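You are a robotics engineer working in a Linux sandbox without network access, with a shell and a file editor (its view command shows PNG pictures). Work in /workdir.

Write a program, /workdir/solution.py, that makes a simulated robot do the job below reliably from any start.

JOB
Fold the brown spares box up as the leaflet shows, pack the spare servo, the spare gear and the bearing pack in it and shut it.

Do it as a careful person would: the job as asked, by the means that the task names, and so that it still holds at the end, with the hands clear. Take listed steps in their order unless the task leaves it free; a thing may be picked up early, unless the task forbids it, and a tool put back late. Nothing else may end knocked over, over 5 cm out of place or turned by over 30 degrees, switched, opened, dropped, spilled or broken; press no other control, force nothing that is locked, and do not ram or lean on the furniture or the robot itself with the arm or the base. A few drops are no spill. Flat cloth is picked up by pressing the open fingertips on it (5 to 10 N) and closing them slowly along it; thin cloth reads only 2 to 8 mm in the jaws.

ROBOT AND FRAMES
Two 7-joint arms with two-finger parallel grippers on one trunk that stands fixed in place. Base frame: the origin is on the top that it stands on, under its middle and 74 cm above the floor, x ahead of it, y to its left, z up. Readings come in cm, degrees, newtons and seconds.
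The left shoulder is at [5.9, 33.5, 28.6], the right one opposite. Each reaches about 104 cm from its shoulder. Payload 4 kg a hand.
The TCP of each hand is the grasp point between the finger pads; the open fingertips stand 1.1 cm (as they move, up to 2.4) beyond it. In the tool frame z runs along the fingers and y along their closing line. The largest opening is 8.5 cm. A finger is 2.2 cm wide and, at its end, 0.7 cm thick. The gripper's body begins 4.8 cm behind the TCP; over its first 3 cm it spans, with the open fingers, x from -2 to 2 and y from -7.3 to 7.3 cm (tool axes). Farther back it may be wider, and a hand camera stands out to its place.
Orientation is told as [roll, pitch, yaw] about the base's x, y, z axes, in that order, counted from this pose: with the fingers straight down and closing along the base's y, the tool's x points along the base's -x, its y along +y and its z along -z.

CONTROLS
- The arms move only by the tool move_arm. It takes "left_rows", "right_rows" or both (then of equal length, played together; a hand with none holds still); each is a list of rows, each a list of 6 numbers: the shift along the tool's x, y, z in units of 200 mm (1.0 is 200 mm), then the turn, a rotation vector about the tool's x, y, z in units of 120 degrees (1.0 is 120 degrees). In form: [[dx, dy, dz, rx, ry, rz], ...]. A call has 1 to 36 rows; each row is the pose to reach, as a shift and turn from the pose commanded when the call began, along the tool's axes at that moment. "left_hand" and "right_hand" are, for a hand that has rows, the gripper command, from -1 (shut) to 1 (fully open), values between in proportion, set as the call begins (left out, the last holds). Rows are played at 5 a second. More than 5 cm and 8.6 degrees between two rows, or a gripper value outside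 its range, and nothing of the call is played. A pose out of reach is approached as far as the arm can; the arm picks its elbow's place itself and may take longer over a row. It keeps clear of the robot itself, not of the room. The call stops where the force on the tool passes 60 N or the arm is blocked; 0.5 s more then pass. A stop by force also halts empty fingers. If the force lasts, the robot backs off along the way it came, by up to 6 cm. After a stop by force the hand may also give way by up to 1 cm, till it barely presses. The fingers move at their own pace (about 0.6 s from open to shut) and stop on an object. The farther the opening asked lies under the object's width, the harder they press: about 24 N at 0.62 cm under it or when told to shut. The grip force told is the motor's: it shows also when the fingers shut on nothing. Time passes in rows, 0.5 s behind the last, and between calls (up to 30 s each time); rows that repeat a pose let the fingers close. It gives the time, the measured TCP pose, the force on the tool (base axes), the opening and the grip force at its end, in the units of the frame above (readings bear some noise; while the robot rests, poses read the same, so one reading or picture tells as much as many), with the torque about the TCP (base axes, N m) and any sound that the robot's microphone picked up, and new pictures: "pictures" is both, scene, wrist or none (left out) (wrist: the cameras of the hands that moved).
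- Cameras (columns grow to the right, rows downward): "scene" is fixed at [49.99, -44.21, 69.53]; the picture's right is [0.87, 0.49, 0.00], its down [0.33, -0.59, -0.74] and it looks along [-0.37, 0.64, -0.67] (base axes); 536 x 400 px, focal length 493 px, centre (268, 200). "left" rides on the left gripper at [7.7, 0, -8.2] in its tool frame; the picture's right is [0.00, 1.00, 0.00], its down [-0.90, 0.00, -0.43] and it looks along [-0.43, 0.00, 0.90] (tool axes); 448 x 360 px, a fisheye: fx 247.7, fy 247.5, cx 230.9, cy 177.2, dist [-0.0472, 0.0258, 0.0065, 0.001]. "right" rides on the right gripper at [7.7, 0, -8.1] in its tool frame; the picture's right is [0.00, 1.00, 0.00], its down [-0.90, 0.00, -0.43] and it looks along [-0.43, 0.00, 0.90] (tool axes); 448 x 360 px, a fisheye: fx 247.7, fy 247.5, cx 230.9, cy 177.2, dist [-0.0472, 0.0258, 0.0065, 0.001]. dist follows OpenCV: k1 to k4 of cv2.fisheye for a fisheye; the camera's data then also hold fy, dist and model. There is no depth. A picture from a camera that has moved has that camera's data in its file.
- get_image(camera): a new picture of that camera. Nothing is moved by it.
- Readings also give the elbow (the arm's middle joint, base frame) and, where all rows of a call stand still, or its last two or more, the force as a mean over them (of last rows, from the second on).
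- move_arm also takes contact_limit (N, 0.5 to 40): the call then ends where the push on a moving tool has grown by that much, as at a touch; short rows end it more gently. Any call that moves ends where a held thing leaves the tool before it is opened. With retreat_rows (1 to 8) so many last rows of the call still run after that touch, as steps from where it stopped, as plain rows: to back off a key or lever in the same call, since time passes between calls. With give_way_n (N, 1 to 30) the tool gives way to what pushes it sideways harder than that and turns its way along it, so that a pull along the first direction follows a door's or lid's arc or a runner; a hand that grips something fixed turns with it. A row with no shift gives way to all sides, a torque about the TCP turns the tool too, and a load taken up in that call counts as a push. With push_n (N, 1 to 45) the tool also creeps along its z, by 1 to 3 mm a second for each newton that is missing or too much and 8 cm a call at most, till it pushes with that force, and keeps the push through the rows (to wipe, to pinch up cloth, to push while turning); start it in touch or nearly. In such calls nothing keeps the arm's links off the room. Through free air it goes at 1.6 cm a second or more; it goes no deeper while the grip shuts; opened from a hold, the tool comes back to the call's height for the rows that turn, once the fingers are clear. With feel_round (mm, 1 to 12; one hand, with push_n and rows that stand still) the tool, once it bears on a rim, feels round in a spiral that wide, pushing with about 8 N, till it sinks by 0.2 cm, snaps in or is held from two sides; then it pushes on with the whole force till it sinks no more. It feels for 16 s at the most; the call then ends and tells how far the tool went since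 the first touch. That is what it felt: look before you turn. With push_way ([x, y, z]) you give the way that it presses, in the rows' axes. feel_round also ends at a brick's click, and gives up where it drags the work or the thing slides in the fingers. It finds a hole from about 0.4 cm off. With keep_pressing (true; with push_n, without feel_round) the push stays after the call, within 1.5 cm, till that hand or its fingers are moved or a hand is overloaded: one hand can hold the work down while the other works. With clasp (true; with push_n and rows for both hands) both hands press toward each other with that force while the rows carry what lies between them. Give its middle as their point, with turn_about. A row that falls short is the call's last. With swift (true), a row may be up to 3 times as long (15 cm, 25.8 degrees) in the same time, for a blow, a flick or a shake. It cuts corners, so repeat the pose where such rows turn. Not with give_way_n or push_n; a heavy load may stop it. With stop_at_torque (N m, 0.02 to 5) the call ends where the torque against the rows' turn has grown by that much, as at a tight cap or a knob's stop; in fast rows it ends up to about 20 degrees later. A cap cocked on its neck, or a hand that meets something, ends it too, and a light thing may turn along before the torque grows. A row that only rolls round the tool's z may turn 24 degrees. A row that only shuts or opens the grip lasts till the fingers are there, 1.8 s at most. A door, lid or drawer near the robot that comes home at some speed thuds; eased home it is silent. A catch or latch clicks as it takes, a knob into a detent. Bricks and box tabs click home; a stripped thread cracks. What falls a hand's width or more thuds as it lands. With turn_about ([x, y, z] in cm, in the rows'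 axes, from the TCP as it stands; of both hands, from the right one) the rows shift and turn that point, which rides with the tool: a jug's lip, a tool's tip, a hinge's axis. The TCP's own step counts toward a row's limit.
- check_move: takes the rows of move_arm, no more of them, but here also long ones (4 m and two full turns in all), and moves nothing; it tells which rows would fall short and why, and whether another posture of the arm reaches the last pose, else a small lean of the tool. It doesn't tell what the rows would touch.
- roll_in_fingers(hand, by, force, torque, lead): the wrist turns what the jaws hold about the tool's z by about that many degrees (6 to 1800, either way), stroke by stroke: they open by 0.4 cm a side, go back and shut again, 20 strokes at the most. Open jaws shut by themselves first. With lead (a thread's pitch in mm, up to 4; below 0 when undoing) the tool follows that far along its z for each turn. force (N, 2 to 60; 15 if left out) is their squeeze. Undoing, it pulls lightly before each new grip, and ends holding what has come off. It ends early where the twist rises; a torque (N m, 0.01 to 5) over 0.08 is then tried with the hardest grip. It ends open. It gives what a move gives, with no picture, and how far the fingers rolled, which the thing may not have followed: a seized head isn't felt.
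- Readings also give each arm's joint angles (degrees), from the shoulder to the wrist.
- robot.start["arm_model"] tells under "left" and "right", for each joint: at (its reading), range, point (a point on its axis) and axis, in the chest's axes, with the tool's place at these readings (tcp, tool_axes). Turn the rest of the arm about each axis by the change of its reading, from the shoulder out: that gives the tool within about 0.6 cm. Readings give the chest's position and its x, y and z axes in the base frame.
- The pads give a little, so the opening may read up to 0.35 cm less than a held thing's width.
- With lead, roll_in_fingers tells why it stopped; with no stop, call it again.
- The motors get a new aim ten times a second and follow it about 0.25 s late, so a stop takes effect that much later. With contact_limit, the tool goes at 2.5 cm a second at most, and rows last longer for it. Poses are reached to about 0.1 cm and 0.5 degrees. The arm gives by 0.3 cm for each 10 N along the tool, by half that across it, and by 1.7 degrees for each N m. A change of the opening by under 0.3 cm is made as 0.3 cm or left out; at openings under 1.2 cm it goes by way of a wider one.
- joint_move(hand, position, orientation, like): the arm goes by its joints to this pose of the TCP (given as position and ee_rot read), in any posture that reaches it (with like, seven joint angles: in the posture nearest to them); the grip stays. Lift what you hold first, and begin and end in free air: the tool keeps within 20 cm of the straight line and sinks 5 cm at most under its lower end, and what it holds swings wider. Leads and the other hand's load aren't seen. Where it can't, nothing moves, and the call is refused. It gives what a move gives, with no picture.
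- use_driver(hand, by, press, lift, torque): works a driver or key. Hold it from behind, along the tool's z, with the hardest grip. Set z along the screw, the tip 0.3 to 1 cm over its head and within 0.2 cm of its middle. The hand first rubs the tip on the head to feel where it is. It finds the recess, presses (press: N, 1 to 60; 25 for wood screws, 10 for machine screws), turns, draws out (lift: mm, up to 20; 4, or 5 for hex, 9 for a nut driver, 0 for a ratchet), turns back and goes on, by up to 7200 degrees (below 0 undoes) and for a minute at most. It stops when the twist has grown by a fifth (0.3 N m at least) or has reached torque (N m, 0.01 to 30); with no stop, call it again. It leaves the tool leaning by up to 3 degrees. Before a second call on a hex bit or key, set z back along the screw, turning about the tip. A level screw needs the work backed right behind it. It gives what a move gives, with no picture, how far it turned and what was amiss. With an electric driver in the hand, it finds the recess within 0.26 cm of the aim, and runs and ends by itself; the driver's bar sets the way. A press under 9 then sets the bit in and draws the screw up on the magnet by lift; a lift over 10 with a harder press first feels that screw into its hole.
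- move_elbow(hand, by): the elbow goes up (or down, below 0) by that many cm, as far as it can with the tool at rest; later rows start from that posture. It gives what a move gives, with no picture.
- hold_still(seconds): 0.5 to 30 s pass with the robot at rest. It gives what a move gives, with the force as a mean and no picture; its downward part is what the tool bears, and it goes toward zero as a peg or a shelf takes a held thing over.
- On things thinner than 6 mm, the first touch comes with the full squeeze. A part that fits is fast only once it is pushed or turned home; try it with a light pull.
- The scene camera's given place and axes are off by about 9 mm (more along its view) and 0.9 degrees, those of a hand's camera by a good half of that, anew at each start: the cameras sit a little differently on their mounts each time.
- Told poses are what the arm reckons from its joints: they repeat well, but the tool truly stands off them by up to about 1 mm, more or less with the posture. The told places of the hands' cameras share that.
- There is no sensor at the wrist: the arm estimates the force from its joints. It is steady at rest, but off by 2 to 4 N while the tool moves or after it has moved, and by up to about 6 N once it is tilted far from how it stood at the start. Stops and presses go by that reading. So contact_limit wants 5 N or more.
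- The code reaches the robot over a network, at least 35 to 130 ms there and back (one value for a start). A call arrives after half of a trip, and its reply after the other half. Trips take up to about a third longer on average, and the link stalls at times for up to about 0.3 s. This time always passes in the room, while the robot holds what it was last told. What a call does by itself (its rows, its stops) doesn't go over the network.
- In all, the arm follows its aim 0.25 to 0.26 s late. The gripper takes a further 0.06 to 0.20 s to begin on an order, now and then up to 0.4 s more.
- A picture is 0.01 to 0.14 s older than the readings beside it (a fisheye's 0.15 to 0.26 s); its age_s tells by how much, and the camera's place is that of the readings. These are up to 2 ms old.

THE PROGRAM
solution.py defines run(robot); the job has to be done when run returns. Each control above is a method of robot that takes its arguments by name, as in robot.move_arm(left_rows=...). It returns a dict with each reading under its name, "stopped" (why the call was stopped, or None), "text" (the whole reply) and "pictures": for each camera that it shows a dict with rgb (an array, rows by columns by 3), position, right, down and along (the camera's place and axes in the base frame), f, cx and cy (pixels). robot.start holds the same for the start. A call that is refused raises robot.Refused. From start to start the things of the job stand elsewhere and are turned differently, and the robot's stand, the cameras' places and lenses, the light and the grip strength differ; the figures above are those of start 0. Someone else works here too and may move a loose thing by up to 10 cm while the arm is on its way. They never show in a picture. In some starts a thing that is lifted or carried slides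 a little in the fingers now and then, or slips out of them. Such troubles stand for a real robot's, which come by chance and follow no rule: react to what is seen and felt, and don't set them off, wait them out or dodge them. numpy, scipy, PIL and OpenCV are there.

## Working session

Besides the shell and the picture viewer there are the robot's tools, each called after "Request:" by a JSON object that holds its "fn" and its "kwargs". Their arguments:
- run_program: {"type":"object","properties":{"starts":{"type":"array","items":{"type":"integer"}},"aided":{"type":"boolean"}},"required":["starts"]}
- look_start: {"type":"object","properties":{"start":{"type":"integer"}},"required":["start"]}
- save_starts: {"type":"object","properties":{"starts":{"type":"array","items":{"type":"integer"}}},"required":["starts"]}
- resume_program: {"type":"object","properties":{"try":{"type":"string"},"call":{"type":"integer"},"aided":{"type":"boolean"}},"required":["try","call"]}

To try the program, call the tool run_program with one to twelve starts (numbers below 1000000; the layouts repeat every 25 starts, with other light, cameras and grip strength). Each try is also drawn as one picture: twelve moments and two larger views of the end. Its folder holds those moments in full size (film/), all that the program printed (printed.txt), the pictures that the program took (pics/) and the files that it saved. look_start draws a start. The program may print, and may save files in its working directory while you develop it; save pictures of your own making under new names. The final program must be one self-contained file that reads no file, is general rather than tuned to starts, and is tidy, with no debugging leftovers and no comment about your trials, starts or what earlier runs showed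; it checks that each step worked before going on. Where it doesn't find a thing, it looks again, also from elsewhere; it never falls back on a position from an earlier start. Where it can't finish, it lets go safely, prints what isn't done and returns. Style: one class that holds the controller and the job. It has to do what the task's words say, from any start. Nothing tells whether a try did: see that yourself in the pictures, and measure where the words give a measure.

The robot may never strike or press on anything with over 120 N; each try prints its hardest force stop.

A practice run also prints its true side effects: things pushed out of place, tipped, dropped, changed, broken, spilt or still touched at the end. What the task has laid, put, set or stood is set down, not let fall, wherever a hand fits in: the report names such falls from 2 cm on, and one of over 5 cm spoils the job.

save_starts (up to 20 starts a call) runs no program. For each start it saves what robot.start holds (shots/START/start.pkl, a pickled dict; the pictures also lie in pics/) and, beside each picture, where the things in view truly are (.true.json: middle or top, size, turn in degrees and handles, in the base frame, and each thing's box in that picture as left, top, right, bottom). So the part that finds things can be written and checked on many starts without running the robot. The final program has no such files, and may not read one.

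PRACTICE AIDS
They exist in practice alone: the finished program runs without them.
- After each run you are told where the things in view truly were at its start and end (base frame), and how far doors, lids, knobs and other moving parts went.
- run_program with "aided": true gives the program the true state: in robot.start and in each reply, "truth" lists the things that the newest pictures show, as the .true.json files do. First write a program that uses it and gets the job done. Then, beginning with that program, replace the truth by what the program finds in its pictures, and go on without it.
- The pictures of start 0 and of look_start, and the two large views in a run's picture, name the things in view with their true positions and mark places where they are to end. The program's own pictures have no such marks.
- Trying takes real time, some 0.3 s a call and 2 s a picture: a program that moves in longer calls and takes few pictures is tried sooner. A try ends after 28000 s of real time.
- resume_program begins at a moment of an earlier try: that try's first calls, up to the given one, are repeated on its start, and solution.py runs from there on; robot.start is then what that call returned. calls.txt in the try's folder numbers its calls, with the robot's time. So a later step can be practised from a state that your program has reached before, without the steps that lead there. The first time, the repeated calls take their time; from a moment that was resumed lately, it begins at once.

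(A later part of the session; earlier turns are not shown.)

```bash
cd /workdir; for n in 14 15 16 17 18 19 20 21 22 23; do echo "### e$n"; cat my/e$n.py; done | head -c 20000; cat my/lib0.py | head -80; cat my/mont.py my/last.sh; ls runs
```

```text
### e14
def run(robot):
    b=BoxPacker(robot); b.truth(); h='right'
    R=spin(Z,b.pose[2])@tool_turn(-90,12,0)
    W=lambda y,z:to_world(b.pose,[0,y,z])-R[:,2]*2.38
    b.shift(h,3*Z); b.travel(h,W(-15,11),R,opening=0)
    b.follow(h,[W(-14.5,6.5),W(-10.5,7.6),W(-6.7,8.1),W(-5.0,6.9)],step=1)
    for y,z in((-3.0,5.5),(-2.8,4.4),(-3.1,3.3),(-3.7,2.4),(-4.5,1.8),(-5.2,1.5),(-5.8,1.4),(-6.3,1.4),(-6.8,1.4)):
        b.follow(h,[W(y,z)],step=0.4); b.rd(h,(y,z)); b.truth(cams=('scene',h))
    b.wait(3); b.follow(h,[W(-4,1.5),W(-2.5,4),W(-2.5,10)],step=1); b.truth('released')
### e15
def run(robot):
    b=BoxPacker(robot); b.truth(); h='right'; o='left'
    b.rd(h); b.rd(o)
    u=spin(Z,b.pose[2])
    b.shift(h,u@[0,-0.5,0],step=0.2); b.rd(h); 
    b.shift(h,u@[0,0,-0.9],step=0.2); b.rd(h); b.truth(cams=('scene',h))
    b.press(h,30); b.rd(h); b.truth(cams=('scene',h))
    b.lift_off(o); b.truth(); b.rd(h)
    best=None
    for x in(-7,7):
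      for cam in range(0,360,30):
        for tilt in(20,30,40):
          for lean in range(0,360,30):
            R=u@tool_turn(cam,tilt,lean); p=to_world(b.pose,[x,-7.4,5.6])-R[:,2]*TIP
            g=ball_gap(arm_balls(o,p,R),b.standing_balls(h)); j=joint_room(arm_joints(o,p,R))
            sc=min(g,4)+0.1*min(j,15)-0.03*tilt
            if j>0 and(best is None or sc>best[0]): best=(sc,g,j,x,cam,tilt,lean,p,R)
    print(best[:7]); p,R=best[7:]
    b.travel(o,p+4*Z,R,opening=0); b.touch(o,-5*Z); b.rd(o); b.truth()
    for i in range(6):
        b.shift(o,-0.25*Z,step=0.1); b.rd(o); b.truth(cams=('scene',h,o))
    b.lift_off(o); b.truth(); b.lift_off(h); b.truth('end')
### e16
def run(robot):
    b=BoxPacker(robot); b.angles={'right front ear':81}; b.truth()
    L=5.24
    h,P,R=b.two(crease_stroke(b.angles,'wall top',(0,-12.46),L,100),FLOOR,35)
    u=spin(Z,b.pose[2])@-Y
    b.travel(h,P[0],R,opening=0); b.follow(h,[P[1]+0.5*Z]); b.touch(h,-1.2*Z); z=b.position[h][2]
    b.touch(h,-1.6*u,step=0.1); b.rd(h,'edge')
    p0=b.position[h].copy(); p0[2]=z
    def at(t):
        r=L-np.interp(t,[0,55,85],[0.3,0.3,0.9]); a=np.radians(t)
        return p0+u*(r*np.cos(a)+0.15*np.sin(a)-L)+Z*(r*np.sin(a)+0.15*(1-np.cos(a)))
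    b.follow(h,[at(0)]); b.rd(h,0); last=0
    for t in(10,20,30,40,50,60,80,100,120):
        b.follow(h,[at(a) for a in np.arange(last+2.5,t+1,2.5)]); last=t; b.rd(h,t); b.truth(cams=('scene',h))
    b.wait(3); b.follow(h,[at(a) for a in range(115,44,-5)]); b.shift(h,1.5*u); b.shift(h,5*Z); b.truth('released',cams=('scene',h))
### e17
def run(robot):
    b=BoxPacker(robot); b.truth(); h='right'
    R=spin(Z,b.pose[2])@tool_turn(0,12,0)
    W=lambda y,z:to_world(b.pose,[0,y,z])-R[:,2]*2.38
    b.travel(h,W(-12.5,7.5),R,opening=7); b.follow(h,[W(-12.5,2.4)]); b.grip(h,0); b.rd(h,'grip'); b.truth(cams=('scene',h))
    arc=lambda t:W(-7.65-4.83*np.cos(np.radians(t)),2.4+4.83*np.sin(np.radians(t)))
    for t in (30,60,90):
        b.follow(h,[arc(a) for a in range(t-24,t+1,6)]); b.rd(h,t); b.truth(cams=('scene',h))
    b.follow(h,[arc(a) for a in range(84,53,-6)]); b.grip(h,4); b.resync(h); b.shift(h,5*Z); b.truth('released',cams=('scene',h))
    R=spin(Z,b.pose[2])@tool_turn(-90,12,0)
    b.travel(h,W(-15,11),R,opening=0)
    b.follow(h,[W(-14.5,6.5),W(-10.5,7.6),W(-6.7,8.1),W(-5.0,6.9)],step=1); b.rd(h);b.truth(cams=('scene',h))
    for y,z in((-3.6,5.7),(-3.0,4.8),(-2.8,4.0),(-3.1,3.1),(-3.7,2.3),(-4.5,1.7),(-5.2,1.3),(-5.8,1.2),(-6.3,1.2),(-6.7,1.2)):
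        b.follow(h,[W(y,z)],step=0.4); b.rd(h,(y,z)); b.truth(cams=('scene',h))
    b.wait(3); b.follow(h,[W(-4,1.5),W(-2.5,4),W(-2.5,10)],step=1); b.truth('released')
### e18
def run(robot):
    b=BoxPacker(robot); b.truth(); h='right'
    R=spin(Z,b.pose[2])@tool_turn(-90,12,0)
    W=lambda y,z:to_world(b.pose,[0,y,z])-R[:,2]*2.38
    for y,z in((-3.5,1.3),(-3.4,0.7),(-4.2,0.6),(-4.7,0.8),(-5.2,1.0),(-5.7,1.2),(-6.1,1.3),(-6.5,1.3),(-6.7,1.0),(-6.7,0.6)):
        b.follow(h,[W(y,z)],R,step=0.2); b.rd(h,(y,z)); b.truth(cams=('scene',h))
    b.wait(3); b.follow(h,[W(-4,1.5),W(-2.5,4),W(-2.5,10)],step=1); b.truth('released')
### e19
def run(robot):
    b=BoxPacker(robot); b.truth(); h='right'
    u=spin(Z,b.pose[2]); b.rd(h)
    b.shift(h,u@[0,-1.0 if b.angles['wall top']>60 else -0.4,0],step=0.2)
    for i in range(9):
        b.shift(h,u@[0,-0.45,0],step=0.15); b.rd(h,i); b.truth(cams=('scene',h))
        if np.linalg.norm(b.force(h))>44: break
    b.wait(3); b.truth(cams=('scene',h)); b.resync(h); b.shift(h,u@[0,3,0],step=0.5); b.shift(h,8*Z); b.truth('released')
### e20
def run(robot):
    b=BoxPacker(robot); b.truth(); h='right'
    u=spin(Z,b.pose[2]); b.rd(h)
    b.shift(h,u@[0,-0.8,0],step=0.2)
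    for i in range(7):
        b.shift(h,u@[0,0,-0.3],step=0.1); b.rd(h,i); b.truth(cams=('scene',h))
        if np.linalg.norm(b.force(h))>48: break
    b.wait(3); b.truth(cams=('scene',h)); b.resync(h); b.shift(h,u@[0,3,0],step=0.5); b.shift(h,8*Z); b.truth('released')
### e21
def run(robot):
    b=BoxPacker(robot); b.angles={'left front ear':90,'right front ear':90}; b.truth()
    b.lift_off('left'); b.shift('right',8*Z); b.truth()
    for name,hinge,L in(('right lid wing',(9.2,21),4.05),('left lid wing',(-9.2,21),4.05),('lid flap',(0,26.79),3.91)):
        h,P,u=b.do_crease(name,hinge,L,140,0,LID+[(0,10)])
        b.wait(15); b.follow(h,P[:11:-1]); b.shift(h,1.5*u); b.shift(h,5*Z); b.lift_off(OTHER[h]); b.truth('released')
### e22
def run(robot):
    b=BoxPacker(robot); b.angles={'left front ear':90,'right front ear':90,'front wall':90,'wall top':90,'inner wall':90}; b.truth()
    h,P,R=b.two(crease_stroke(b.angles,'lid flap',(0,26.79),3.91,140),LID+[(0,10)],35)
    W=lambda y,z:to_world(b.pose,[0,y,z])-R[:,2]*2.38
    b.travel(h,W(30,7),R,opening=0); b.follow(h,[W(30,2.8),W(27.5,2.8),W(25.8,2.4)],step=0.5); b.rd(h); b.truth(cams=('scene',h))
    for y,z in((25.2,2.0),(25,1.7),(24.8,1.4),(24.7,1.1),(24.6,0.8)):
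        b.follow(h,[W(y,z)],step=0.2); b.rd(h,z); b.truth(cams=('scene',h))
        if b.force(h)[2]>25: break
    for t in (15,30,60):
        q=b.position[h].copy(); b.wait(min(t,30)); 
        if t>30: b.wait(30)
        b.follow(h,[W(25.8,2.6),W(28,3),W(30,3)],step=0.5); b.truth('released',cams=('scene',h)); b.wait(20); b.truth('later',cams=('scene',h))
        if t<60: b.follow(h,[W(27.5,2.8),W(25.8,2.4),q],step=0.5)
    b.shift(h,8*Z); b.lift_off(OTHER[h]); b.truth()
### e23
def run(robot):
    b=BoxPacker(robot); b.angles={'left front ear':90,'right front ear':90,'front wall':90,'wall top':90,'inner wall':90}; b.truth()
    A,B='left','right'; u=spin(Z,b.pose[2])
    p,R=best_turn(b,B,np.array([[0,-7.0,5.6]]),[tool_turn(c,25,l) for c in(-90,90,0,180) for l in(-90,-60,-30)],avoid=False)
    b.travel(B,p[0]+4*Z,R[0],opening=0); b.touch(B,-5*Z); b.press(B,20); b.rd(B); b.truth()
    ts=np.arange(0,56,5.)
    tips=np.array([on_panel({'back wall':t,'lid flap':95},'lid flap',0,26.79+1.3) for t in ts])
    tilt=np.interp(ts,[0,55],[0,45])
    p,R=best_turn(b,A,tips,[spin(X,tilt)@tool_turn(c,t,0) for c in(0,180) for t in(0,12,24)],opening=0)
    b.travel(A,p[0]+6*Z,R[0],opening=4.5); b.follow(A,[p[0]]); b.grip(A,0); b.rd(A,'grip'); b.truth(cams=('scene',A))
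    for k in(3,6,9,11):
        b.play(A,list(zip(p,R))[k-2 if k<11 else 10:k+1]); b.rd(A,ts[k]); b.truth(cams=('scene',A))
    b.wait(10); b.play(A,list(zip(p,R))[10:5:-1]); b.grip(A,3); b.resync(A); b.shift(A,-5*R[6][:,2]); b.truth('released')
import numpy as np, cv2, pickle
from scipy.spatial.transform import Rotation as Rot, Slerp
R0 = np.diag([-1.0, 1.0, -1.0])
def unit(v):
    v=np.asarray(v,float); return v/np.linalg.norm(v)
def rpy(a): return Rot.from_euler('xyz', a, degrees=True).as_matrix() @ R0
def to_rpy(R): return Rot.from_matrix(R @ R0.T).as_euler('xyz', degrees=True)
def frame(z, y):
    z=unit(z); y=np.asarray(y,float); y=unit(y-z*(y@z)); return np.column_stack([np.cross(y,z),y,z])
def rays(pic, uv):
    uv=np.asarray(uv,float).reshape(-1,2)
    x=(uv[:,0]-pic['cx'])/pic['f']; y=(uv[:,1]-pic['cy'])/pic.get('fy',pic['f'])
    if pic.get('model')=='fisheye':
        k=pic['dist']; rd=np.hypot(x,y); th=rd.copy()
        for _ in range(8):
            t2=th*th; th=rd/(1+t2*(k[0]+t2*(k[1]+t2*(k[2]+t2*k[3]))))
        s=np.sin(th)/np.maximum(rd,1e-9); d=np.column_stack([x*s,y*s,np.cos(th)])
    else: d=np.column_stack([x,y,np.ones_like(x)]); d/=np.linalg.norm(d,axis=1)[:,None]
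    return d@np.array([pic['right'],pic['down'],pic['along']])
def on_plane(pic, uv, z=0.0):
    d=rays(pic,uv); p=np.asarray(pic['position']); return p+d*((z-p[2])/d[:,2])[:,None]
def project(pic, P):
    P=np.asarray(P,float); c=(P-np.asarray(pic['position']))@np.array([pic['right'],pic['down'],pic['along']]).T
    if pic.get('model')=='fisheye':
        k=pic['dist']; r=np.hypot(c[...,0],c[...,1]); th=np.arctan2(r,c[...,2]); t2=th*th
        s=th*(1+t2*(k[0]+t2*(k[1]+t2*(k[2]+t2*k[3]))))/np.maximum(r,1e-9)
    else: s=1/np.maximum(c[...,2],1e-6)
    return np.stack([pic['cx']+pic['f']*c[...,0]*s, pic['cy']+pic.get('fy',pic['f'])*c[...,1]*s],-1)
CAM_P=np.array([7.7,0,-8.15]); CAM_A=unit([-0.43,0,0.90])
def cam_pose(pos, along, right):
    a=unit(along); r=np.asarray(right,float); r=unit(r-a*(r@a)); d=np.cross(a,r)
    C=np.column_stack([r,d,a]); Ct=np.column_stack([[0,1,0],np.cross(CAM_A,[0,1,0]),CAM_A])
    R=C@Ct.T
    return np.asarray(pos)-R@CAM_P, R
class Base:
    def __init__(s, robot):
        s.r=robot; s.last=robot.start
        s.p={h:np.array(robot.start[h+'_position']) for h in('left','right')}
        s.R={h:rpy(robot.start[h+'_ee_rot']) for h in('left','right')}
    def rows(s,h,poses):
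        return [[*(s.R[h].T@(p-s.p[h])/20), *(Rot.from_matrix(s.R[h].T@R).as_rotvec(degrees=True)/120)] for p,R in poses]
    def line(s,h,p,R=None,step=4.0,rstep=8.0):
        R=s.R[h] if R is None else R; p=np.asarray(p,float)
        rv=Rot.from_matrix(s.R[h].T@R).as_rotvec()
        n=int(max(1,np.ceil(np.linalg.norm(p-s.p[h])/step),np.ceil(np.degrees(np.linalg.norm(rv))/rstep)))
        return [(s.p[h]+(p-s.p[h])*k/n, s.R[h]@Rot.from_rotvec(rv*k/n).as_matrix()) for k in range(1,n+1)]
    def play(s,h,poses,grip=None,**kw):
        for i in range(0,len(poses),36):
            ch=poses[i:i+36]
            a={h+'_rows':s.rows(h,ch)}
            if grip is not None: a[h+'_hand']=grip
            o=s.last=s.r.move_arm(**a,**kw)
            if o['stopped'] and 'left the tool' in o['stopped']:
                s.p[h]=np.array(o[h+'_position']); s.R[h]=rpy(o[h+'_ee_rot'])
                k=int(np.argmin([np.linalg.norm(p-s.p[h]) for p,_ in ch]))
                return s.play(h,s.line(h,*ch[k])+poses[i+k+1:],grip,**kw)
            if o['stopped']:
                (print('stopped',o['stopped'][:150]) if 'as was asked' not in o['stopped'] else 0); s.p[h]=np.array(o[h+'_position']); s.R[h]=rpy(o[h+'_ee_rot']); return o
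            s.p[h],s.R[h]=ch[-1]
            if 'out of reach' in o['text'] or 'fell short' in o['text']:
                print('SHORT',[l[:200] for l in o['text'].split('\n') if 'reach' in l or 'short' in l]); s.p[h]=np.array(o[h+'_position']); s.R[h]=rpy(o[h+'_ee_rot'])
        e=np.linalg.norm(np.array(o[h+'_position'])-s.p[h])
        if e>0.5: print('off by',round(e,2))
        snd=[l for l in o['text'].split('\n') if any(w in l for w in('sound','hear','click','thud','crack'))]
        if snd: print('SOUND',snd)
        return o
    def go(s,h,p,R=None,grip=None,step=4.0,**kw): return s.play(h,s.line(h,p,R,step),grip,**kw)

SIGN={'left':np.array([-1,1,1,1,1,1,1.]),'right':np.array([1,1,-1,1,-1,1,-1.])}
SH={'left':np.array([6,33,28.58]),'right':np.array([6,-33,28.58])}
LO=np.array([-175,-126,-175,2,-175,-117,-175.]); HI=np.array([175,126,175,145,175,117,175.])
def ik(h,p,R,sw=0.0):
    w=np.asarray(p)-R[:,2]*30.95; d=w-SH[h]; L=np.linalg.norm(d); u=d/L
    a,b=42.08,31.43
    c=np.clip((a*a+L*L-b*b)/(2*a*L),-1,1)
    up=unit(np.array([0,0,1.])-u*u[2]); sd=np.cross(u,up)
    n=up*np.cos(np.radians(sw))+sd*np.sin(np.radians(sw))
    e=u*c+n*np.sqrt(1-c*c); f=unit(d-a*e)
    y=unit(np.cross(n,u)); E=np.column_stack([np.cross(y,e),y,e]); F=np.column_stack([np.cross(y,f),y,f])
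    def zyz(M,flip):
import sys,cv2,numpy as np,glob
# usage: mont.py run names... -> my/m.png
run=sys.argv[1]; ims=[]
for n in sys.argv[2:]:
    for f in sorted(glob.glob(f'runs/{run}*/pics/{n}*.png')):
        im=cv2.imread(f); im=cv2.resize(im,(600,480)); cv2.putText(im,f.split('/')[-1],(5,20),0,0.7,(0,255,255),2); ims.append(im)
c=min(3,len(ims))
while len(ims)%c: ims.append(np.zeros_like(ims[0]))
cv2.imwrite('my/m.png',np.vstack([np.hstack(ims[i:i+c]) for i in range(0,len(ims),c)]))
cd /workdir; date; cat $(ls -d runs/* | tail -1)/printed.txt | cut -c1-${1:-220}
002_start1
004_start6
005_start22
006_start22
007_start22
008_start22
009_start22
010_start22
011_start22
012_start22
013_start22
014_start22
015_start22
016_start22
017_start22
018_start22
019_start22
020_start22
021_start22
022_start22
023_start22
024_start22
025_start22
026_start22
027_start22
028_start22
029_start22
030_start22
031_start22
032_start22
033_start22
034_start22
035_start22
036_start22
037_start22
038_start22
039_start22
040_start22
041_start22
042_start22
043_start22
044_start22
045_start22
046_start22
047_start22
048_start22
049_start22
050_start22
051_start22
```

```bash
cd /workdir; for n in 5 6 7 8 9 10 11 12 13; do echo "### e$n"; cat my/e$n.py; done | head -c 14000; cat my/lay.py; python my/lay.py
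```

```text
### e5
def run(robot):
    b=Dev(robot)
    b.ang(cams=('scene','right')); b.boxframe()
    b.go('right',b.W(15.9,0,15))
    b.jm('left',b.W(-2,0,20),tool(0,20,b.yaw+130))
    Rh=b.R['left']
    b.go('left',b.W(-2,1,0.8)-Rh[:,2]*2.6,grip=-1)
    b.touch('left',[0,0,-1.5]); b.rd('left','touch')
    b.hold('left',35,rows=10)
    Rr=tool(b.yaw)
    b.go('right',b.W(16.2,0,3),Rr)
    b.touch('right',[0,0,-1.5]); b.rd('right','touch')
    b.touch('right',b.B@[-1.2,0,0],step=0.1); b.rd('right','edge')
    p0=b.p['right'].copy()
    def P(th,r): return p0+b.B@np.array([r*np.cos(np.radians(th))-4.8,0,r*np.sin(np.radians(th))])
    b.go('right',P(0,4.3)); b.rd('right','pre')
    last=0
    for th in (6,12,18,24,33,45,60,75,90,111):
        b.play('right',[(P(t,np.interp(t,[0,30,90],[4.3,4.1,3.4])),b.R['right']) for t in np.arange(last+3,th+1,3)]); last=th
        b.rd('right',th); b.ang(th)
    b.go('right',b.p['right']+[6,0,4],step=1)
    b.ang('released')
    robot.hold_still(seconds=10)
    b.ang('10 s')
    robot.hold_still(seconds=30)
    b.ang('40 s')
### e6
def run(robot):
    b=Dev(robot)
    b.ang(cams=('scene',)); b.boxframe()
    Rr=b.R['right']
    def P(th,r): return b.W(9.65+1.1+0.15+r*np.cos(np.radians(th)),0,0.15+2.38+r*np.sin(np.radians(th))+(0.15 if th>90 else 0))
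    b.go('right',P(30,6.5))
    def fold(top,wait=0,cyc=0):
        b.go('right',P(45,5.5))
        b.play('right',[(P(t,3.8),Rr) for t in np.linspace(50,top,8)])
        for i in range(cyc):
            b.play('right',[(P(t,3.8),Rr) for t in list(np.linspace(top,50,5))+list(np.linspace(50,top,5))+[top]])
        for w in range(wait): robot.hold_still(seconds=30)
        b.ang((top,wait,cyc))
        b.play('right',[(P(t,3.8),Rr) for t in np.linspace(top,90,4)])
        b.go('right',P(45,6.5))
        b.ang('released')
    fold(135); fold(135); fold(135,1); fold(135); fold(135,0,6); fold(135,2);  fold(135,0,6)
### e7
def run(robot):
    b=Dev(robot)
    b.ang(cams=('scene',)); b.boxframe()
    sg=-1
    for g,tilt,n,step in ((-1,0,6,1),(-1,0,15,1),(-1,0,35,1),(-1,0,15,0.25),(-1,25,15,1),(0,0,15,1),(1,0,15,1),(1,0,35,1),(0.6,0,25,1)):
        b.ang(); b.boxframe(); c0=b.c.copy()
        R=tool(b.yaw,tilt,b.yaw-90)
        L=tiplen(4.25*(g+1))
        b.go('right',b.W(0,4,3)-R[:,2]*L,R,grip=g)
        b.go('right',b.W(0,4,1)-R[:,2]*L,R)
        b.touch('right',[0,0,-1.5])
        way=list(map(float,R.T@np.array([0,0,-1.])))
        b.play('right',[(b.p['right'],R)]*5,push_n=n,push_way=way); b.p['right']=np.array(b.last['right_position']); p0=b.p['right'].copy()
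        b.go('right',p0+b.B@[0,4*sg,0],step=step,push_n=n,push_way=way); b.rd('right',(g,tilt,n,step))
        b.p['right']=np.array(b.last['right_position']); d=b.p['right']-p0
        b.go('right',b.p['right']+[0,0,3])
        b.p['right']=np.array(b.last['right_position'])
        b.note(robot.get_image(camera='scene')); b.boxframe(); print('   ratio',np.round((b.c-c0)@d/(d@d),2),np.round(d,2))
        sg=-sg
### e8
def run(robot):
    b=Dev(robot)
    b.ang(cams=('scene',)); b.boxframe()
    R=tool(b.yaw,20,b.yaw+90)
    b.tipgo('right',b.W(0,4,3),R,grip=-1); b.tipgo('right',b.W(0,4,1)); b.touch('right',[0,0,-1.5])
    way=list(map(float,R.T@np.array([0,0,-1.])))
    b.play('right',[(b.p['right'],R)]*5,push_n=12,push_way=way); b.sync('right')
    b.go('right',b.p['right']+[0,10,0],step=0.7,push_n=12,push_way=way); b.rd('right'); b.sync('right')
    b.release('right')
    b.ang(cams=('scene',)); b.boxframe()
    b.go('right',b.W(15.9,-3,15),tool(b.yaw))
    b.jm('left',b.W(-2,2,20),tool(0,20,b.yaw+120))
    b.anchor('left',-3,1,b.R['left'])
    ex,ey=b.B[:,0],b.B[:,1]
    b.crease('right',b.W(9.65,-1,0.15),ex,4.8,tool(b.yaw),140,15)
    b.release('left'); b.ang(); b.boxframe()
    b.go('right',b.W(8,-12,15))
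    b.anchor('left',3,2,tool(20,25,b.yaw+60))
    b.go('right',b.W(-12,-8,15))
    b.crease('right',b.W(-9.65,-1,0.15),-ex,4.8,tool(b.yaw-20+20),140,15)
    b.release('left'); b.ang(); b.boxframe()
### e9
def run(robot):
    b=Dev(robot)
    b.ang(cams=('scene',)); b.boxframe()
    b.go('right',b.W(-8,-14,15))
    b.anchor('left',0,2,tool(20,25,b.yaw+90),25)
    b.ear('right',-1,-1,tool(b.yaw))
    b.go('right',b.W(8,-14,15))
    b.ear('right',1,-1,tool(b.yaw))
    b.release('left'); b.ang(); b.boxframe()
    b.go('left',b.W(8,16,15),tool(b.yaw))
    b.anchor('right',0,-1,tool(0,15,b.yaw-60),25)
    b.ear('left',1,1,tool(b.yaw))
    b.ear('left',-1,1,tool(b.yaw))
    b.release('right'); b.ang(cams=('scene','left','right')); b.boxframe()
### e10
def run(robot):
    b=Dev(robot)
    b.ang(cams=('scene',)); b.boxframe()
    b.go('right',b.W(2,-14,15),tool(b.yaw,20,b.yaw+10))
    b.anchor('left',2,4,tool(20,30,b.yaw+70),25)
    b.ear('right',-1,-1,tool(b.yaw,20,b.yaw+10))
    b.go('right',b.W(10,-14,15),tool(b.yaw))
    b.ear('right',1,-1,tool(b.yaw))
    b.release('left'); b.ang(); b.boxframe()
    b.go('left',b.W(8,16,15),tool(b.yaw))
    b.anchor('right',2,-2,tool(0,20,b.yaw-50),25)
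    b.ear('left',1,1,tool(b.yaw))
    b.ear('left',-1,1,tool(b.yaw))
    b.release('right'); b.ang(cams=('scene','left','right')); b.boxframe()
### e11
def run(robot):
    b=Dev(robot); out=[]
    p,R=look_pose('right',[52,-22,36],[0,1,-0.2])
    b.go('left',[52,15,30])
    b.jm('right',p,R)
    b.jm('left',[52,10,22],tool(0))
    for az,g in((0,-1),(45,-1),(90,-1),(90,1),(90,0),(-90,-1)):
        b.go('left',[52,10,22],tool(az if az>-90 else 0),grip=g)
        if az==-90: b.go('left',[52,10,22],tool(az))
        robot.hold_still(seconds=1)
        out.append((robot.get_image(camera='right')['pictures']['right'],b.p['left'],b.R['left']))
    b.go('left',[45,35,30],tool(0))
    for pos,al in(([30,0,20],[-1,0,-0.5]),([30,0,45],[-1,0,-0.3]),([22,-15,16],[-1,1,-0.5])):
        for h in ('right','left'):
          p,R=look_pose(h,pos,al)
          try:
            b.jm(h,p,R); robot.hold_still(seconds=1)
            out.append((robot.get_image(camera=h)['pictures'][h],None,None)); break
          except robot.Refused as e: print(e)
    pickle.dump(out,open('hand.pkl','wb'))
### e12
def run(robot):
    b=BoxPacker(robot); b.truth()
    for n in('left front ear','right front ear','right back ear','left back ear'):
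        b.do_ear(n)
### e13
def run(robot):
    b=BoxPacker(robot); b.angles={'right front ear':81}; b.truth()
    h,P,u=b.do_crease('inner wall',(0,-13.09),4.61,130,0,FLOOR,show=())
    b.wait(3); b.follow(h,P[:11:-1]); b.shift(h,1.5*u); b.shift(h,5*Z); b.truth('released',cams=('scene',h))
    R=spin(Z,b.pose[2])@tool_turn(0,12,0)
    W=lambda y,z:to_world(b.pose,[0,y,z])-R[:,2]*2.38
    b.travel(h,W(-13.09,7),R,opening=7); b.follow(h,[W(-13.09,1.8)]); b.grip(h,0); b.rd(h,'grip'); b.truth(cams=('scene',h))
    arc=lambda t:W(-7.65-5.44*np.cos(np.radians(t)),1.8+5.44*np.sin(np.radians(t)))
    for t in (30,60,90):
        b.follow(h,[arc(a) for a in range(t-24,t+1,6)]); b.rd(h,t); b.truth(cams=('scene',h))
    b.wait(5)
    b.follow(h,[arc(a) for a in range(84,53,-6)]); b.grip(h,4); b.shift(h,5*Z); b.truth('released',cams=('scene',h))
import json,glob,pickle,numpy as np
for s in range(25):
    T={}
    for f in glob.glob(f'shots/{s}/pics/*.true.json'):
        for t in json.load(open(f))['things']: T[t['name']]=t
    d=pickle.load(open(f'shots/{s}/start.pkl','rb'))
    b=T['brown spares box']
    lid=T.get('brown spares box lid')
    print(s,'box',b['centre'],b['size'],b['yaw'],'lid',lid and lid['centre'][:2],'|',*[(n[:9],T[n]['centre'][:2],T[n]['size'],T[n]['yaw']) for n in ('spare servo','spare gear','bearing pack') if n in T], d['chest position'], d['arm_model']['left']['point'][0],d['arm_model']['right']['point'][0])
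    if s==3: print(list(T))
0 box [15.9, 13.5, 0.2] [19.3, 15.3, 0.3] 9.0 lid [12.9, 32.9] | ('spare ser', [16.8, -14.1], [5.4, 4.2, 2.0], -32.0) ('spare gea', [4.2, -11.8], [5.1, 5.1, 2.0], -132.0) ('bearing p', [17.8, 60.9], [5.6, 4.0, 2.1], -113.0) [-0.02, -0.0, 28.59] [6.0, 33.0, -12.83] [6.0, -33.0, -12.83]
1 box [15.4, -15.1, 0.2] [19.3, 15.3, 0.3] 167.0 lid None | ('spare ser', [4.7, 15.0], [5.4, 4.2, 2.0], 163.0) ('spare gea', [18.8, 12.7], [5.1, 5.1, 2.0], 46.0) ('bearing p', [18.5, -58.9], [5.6, 4.0, 2.1], -152.0) [0.0, -0.02, 28.58] [6.0, 33.0, -12.83] [6.0, -33.0, -12.83]
2 box [16.3, 16.0, 0.2] [19.3, 15.3, 0.3] 176.0 lid [15.0, -3.5] | ('spare ser', [15.5, 42.8], [5.4, 4.2, 2.0], -163.0) ('spare gea', [7.9, 56.5], [5.1, 5.1, 2.0], -140.0) ('bearing p', [16.5, -24.0], [5.6, 4.0, 2.1], -45.0) [-0.02, -0.0, 28.55] [6.0, 33.0, -12.83] [6.0, -33.0, -12.83]
3 box [16.5, 6.3, 0.2] [19.3, 15.3, 0.3] -8.0 lid [19.3, 25.7] | ('spare ser', [6.4, -21.7], [5.4, 4.2, 2.0], -10.0) ('spare gea', [18.0, -19.4], [5.1, 5.1, 2.0], -59.0) ('bearing p', [18.7, 55.1], [5.6, 4.0, 2.1], -132.0) [-0.0, 0.0, 28.59] [6.0, 33.0, -12.83] [6.0, -33.0, -12.83]
['brown spares box', 'spare servo', 'brown spares box inside', 'spare gear', 'bearing pack', 'brown spares box right front ear', 'brown spares box right side', 'brown spares box right lid wing', 'brown spares box lid flap', 'brown spares box right back ear', 'brown spares box front wall', 'brown spares box wall top', 'brown spares box lid', 'brown spares box inner wall', 'brown spares box back wall']
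4 box [24.6, -30.2, 0.2] [19.3, 15.3, 0.3] -15.0 lid [29.6, -11.2] | ('spare ser', [23.5, -64.4], [5.4, 4.2, 2.0], 106.0) ('spare gea', [-0.6, -61.9], [5.1, 5.1, 2.0], 177.0) ('bearing p', [29.8, 9.6], [5.6, 4.0, 2.1], -143.0) [-0.02, 0.01, 28.58] [6.0, 33.0, -12.83] [6.0, -33.0, -12.83]
5 box [20.2, -8.5, 0.2] [19.3, 15.3, 0.3] 166.0 lid None | ('spare ser', [33.0, 15.0], [5.4, 4.2, 2.0], -37.0) ('spare gea', [11.2, 24.6], [5.1, 5.1, 2.0], 98.0) ('bearing p', [23.4, -55.9], [5.6, 4.0, 2.1], 122.0) [0.0, 0.0, 28.58] [6.0, 33.0, -12.83] [6.0, -33.0, -12.83]
6 box [8.8, -17.6, 0.2] [19.3, 15.3, 0.3] 168.0 lid None | ('spare ser', [24.5, 16.8], [5.4, 4.2, 2.0], 75.0) ('spare gea', [7.3, 9.0], [5.1, 5.1, 2.0], -72.0) ('bearing p', [21.6, -44.3], [5.6, 4.0, 2.1], -123.0) [0.01, -0.0, 28.57] [6.0, 33.0, -12.83] [6.0, -33.0, -12.83]
7 box [13.7, 17.5, 0.2] [19.3, 15.3, 0.3] -6.0 lid None | ('spare ser', [26.9, -15.2], [5.4, 4.2, 2.0], -175.0) ('spare gea', [12.2, -15.5], [5.1, 5.1, 2.0], -3.0) ('bearing p', [19.7, 57.5], [5.6, 4.0, 2.1], -43.0) [0.01, -0.0, 28.59] [6.0, 33.0, -12.83] [6.0, -33.0, -12.83]
8 box [25.0, 13.7, 0.2] [19.3, 15.3, 0.3] 1.0 lid None | ('spare ser', [29.3, -24.5], [5.4, 4.2, 2.0], -69.0) ('spare gea', [24.6, -12.7], [5.1, 5.1, 2.0], 172.0) ('bearing p', [21.1, 67.6], [5.6, 4.0, 2.1], -98.0) [0.01, 0.01, 28.58] [6.0, 33.0, -12.83] [6.0, -33.0, -12.83]
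9 box [26.1, -26.3, 0.2] [19.3, 15.3, 0.3] -20.0 lid [32.7, -7.8] | ('spare ser', [26.2, -51.5], [5.4, 4.2, 2.0], 91.0) ('spare gea', [21.9, -61.0], [5.1, 5.1, 2.0], 47.0) ('bearing p', [8.9, 15.2], [5.6, 4.0, 2.1], -118.0) [0.01, -0.01, 28.58] [6.0, 33.0, -12.83] [6.0, -33.0, -12.83]
10 box [5.9, -13.8, 0.2] [19.3, 15.3, 0.3] -178.0 lid None | ('spare ser', [0.0, 17.6], [5.4, 4.2, 2.0], 65.0) ('spare gea', [9.7, 23.5], [5.1, 5.1, 2.0], 166.0) ('bearing p', [20.2, -61.3], [5.6, 4.0, 2.1], -19.0) [-0.02, -0.0, 28.58] [6.0, 33.0, -12.83] [6.0, -33.0, -12.83]
11 box [8.7, 15.9, 0.2] [19.3, 15.3, 0.3] -171.0 lid [11.7, -3.5] | ('spare ser', [32.1, 42.4], [5.4, 4.2, 2.0], 49.0) ('spare gea', [22.0, 40.2], [5.1, 5.1, 2.0], 1.0) ('bearing p', [13.0, -21.7], [5.6, 4.0, 2.1], 163.0) [0.01, -0.02, 28.57] [6.0, 33.0, -12.83] [6.0, -33.0, -12.83]
12 box [23.5, -25.2, 0.2] [19.3, 15.3, 0.3] 12.0 lid None | ('spare ser', [26.6, -60.3], [5.4, 4.2, 2.0], 134.0) ('spare gea', [27.5, -48.9], [5.1, 5.1, 2.0], -12.0) [-0.01, -0.01, 28.59] [6.0, 33.0, -12.83] [6.0, -33.0, -12.83]
13 box [13.6, 16.5, 0.2] [19.3, 15.3, 0.3] -3.0 lid None | ('spare ser', [25.2, -4.2], [5.4, 4.2, 2.0], 153.0) ('spare gea', [12.9, -13.5], [5.1, 5.1, 2.0], -72.0) ('bearing p', [3.9, 61.7], [5.6, 4.0, 2.1], 139.0) [0.01, -0.01, 28.59] [6.0, 33.0, -12.83] [6.0, -33.0, -12.83]
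14 box [26.5, 35.7, 0.2] [19.3, 15.3, 0.3] 123.0 lid None | ('spare ser', [47.8, 50.7], [5.4, 4.2, 2.0], 21.0) ('spare gea', [25.0, 57.5], [5.1, 5.1, 2.0], -45.0) ('bearing p', [3.2, -9.8], [5.6, 4.0, 2.1], 153.0) [0.02, 0.0, 28.58] [6.0, 33.0, -12.84] [6.0, -33.0, -12.83]
15 box [17.2, -12.7, 0.2] [19.3, 15.3, 0.3] 21.0 lid [10.2, 5.6] | ('spare ser', [17.1, -41.4], [5.4, 4.2, 2.0], 6.0) ('spare gea', [24.8, -49.9], [5.1, 5.1, 2.0], 98.0) ('bearing p', [24.4, 26.4], [5.6, 4.0, 2.1], 161.0) [-0.0, 0.0, 28.58] [6.0, 33.0, -12.83] [6.0, -33.0, -12.83]
16 box [27.2, 38.5, 0.2] [19.3, 15.3, 0.3] 151.0 lid [17.6, 21.4] | ('spare ser', [31.5, 63.1], [5.4, 4.2, 2.0], 170.0) ('spare gea', [46.9, 57.7], [5.1, 5.1, 2.0], -30.0) ('bearing p', [12.6, 7.8], [5.6, 4.0, 2.1], 143.0) [-0.0, -0.0, 28.57] [6.0, 33.0, -12.83] [6.0, -33.0, -12.83]
17 box [24.3, -27.3, 0.2] [19.3, 15.3, 0.3] -21.0 lid [31.5, -9.1] | ('spare ser', [27.9, -55.9], [5.4, 4.2, 2.0], 52.0) ('spare gea', [15.7, -67.7], [5.1, 5.1, 2.0], 92.0) ('bearing p', [15.6, 24.1], [5.6, 4.0, 2.1], 143.0) [-0.01, -0.0, 28.58] [6.0, 33.0, -12.83] [6.0, -33.0, -12.83]
18 box [17.4, -12.8, 0.2] [19.3, 15.3, 0.3] 167.0 lid None | ('spare ser', [9.2, 10.8], [5.4, 4.2, 2.0], 89.0) ('spare gea', [14.6, 21.1], [5.1, 5.1, 2.0], 44.0) ('bearing p', [18.1, -49.3], [5.6, 4.0, 2.1], -10.0) [0.01, 0.01, 28.58] [6.0, 33.0, -12.83] [6.0, -33.0, -12.83]
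19 box [12.1, 14.6, 0.2] [19.3, 15.3, 0.3] -4.0 lid None | ('spare ser', [23.1, -25.3], [5.4, 4.2, 2.0], -91.0) ('spare gea', [16.0, -18.2], [5.1, 5.1, 2.0], 5.0) ('bearing p', [30.1, 54.3], [5.6, 4.0, 2.1], -180.0) [-0.0, 0.02, 28.58] [6.0, 33.0, -12.83] [6.0, -33.0, -12.83]
20 box [12.4, -15.0, 0.2] [19.3, 15.3, 0.3] 177.0 lid None | ('spare ser', [15.4, 21.7], [5.4, 4.2, 2.0], 127.0) ('spare gea', [1.0, 9.4], [5.1, 5.1, 2.0], 35.0) ('bearing p', [16.9, -56.8], [5.6, 4.0, 2.1], 1.0) [-0.01, -0.0, 28.56] [6.0, 33.0, -12.83] [6.0, -33.0, -12.83]
21 box [19.6, -4.7, 0.2] [19.3, 15.3, 0.3] -14.0 lid [24.2, 14.4] | ('spare ser', [21.2, -30.4], [5.4, 4.2, 2.0], 49.0) ('spare gea', [0.6, -24.8], [5.1, 5.1, 2.0], 7.0) ('bearing p', [20.4, 36.5], [5.6, 4.0, 2.1], 2.0) [-0.01, 0.01, 28.59] [6.0, 33.0, -12.83] [6.0, -33.0, -12.83]
22 box [25.5, -21.3, 0.2] [19.3, 15.3, 0.3] 12.0 lid [21.4, -2.1] | ('spare ser', [25.2, -60.3], [5.4, 4.2, 2.0], 97.0) ('spare gea', [26.5, -52.2], [5.1, 5.1, 2.0], 30.0) ('bearing p', [26.1, 18.0], [5.6, 4.0, 2.1], -119.0) [-0.0, 0.02, 28.59] [6.0, 33.0, -12.83] [6.0, -33.0, -12.83]
23 box [10.7, 16.8, 0.2] [19.3, 15.3, 0.3] -165.0 lid [15.9, -2.1] | ('spare ser', [17.4, 42.6], [5.4, 4.2, 2.0], 40.0) ('spare gea', [15.3, 54.2], [5.1, 5.1, 2.0], 120.0) ('bearing p', [25.0, -17.1], [5.6, 4.0, 2.1], 173.0) [-0.01, -0.01, 28.56] [6.0, 33.0, -12.83] [6.0, -33.0, -12.83]
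24 box [21.9, -30.2, 0.2] [19.3, 15.3, 0.3] 3.0 lid [21.0, -10.6] | ('spare ser', [31.6, -60.2], [5.4, 4.2, 2.0], 152.0) ('spare gea', [13.2, -70.6], [5.1, 5.1, 2.0], -74.0) ('bearing p', [6.4, 11.5], [5.6, 4.0, 2.1], 105.0) [-0.01, 0.0, 28.56] [6.0, 33.0, -12.83] [6.0, -33.0, -12.83]
```

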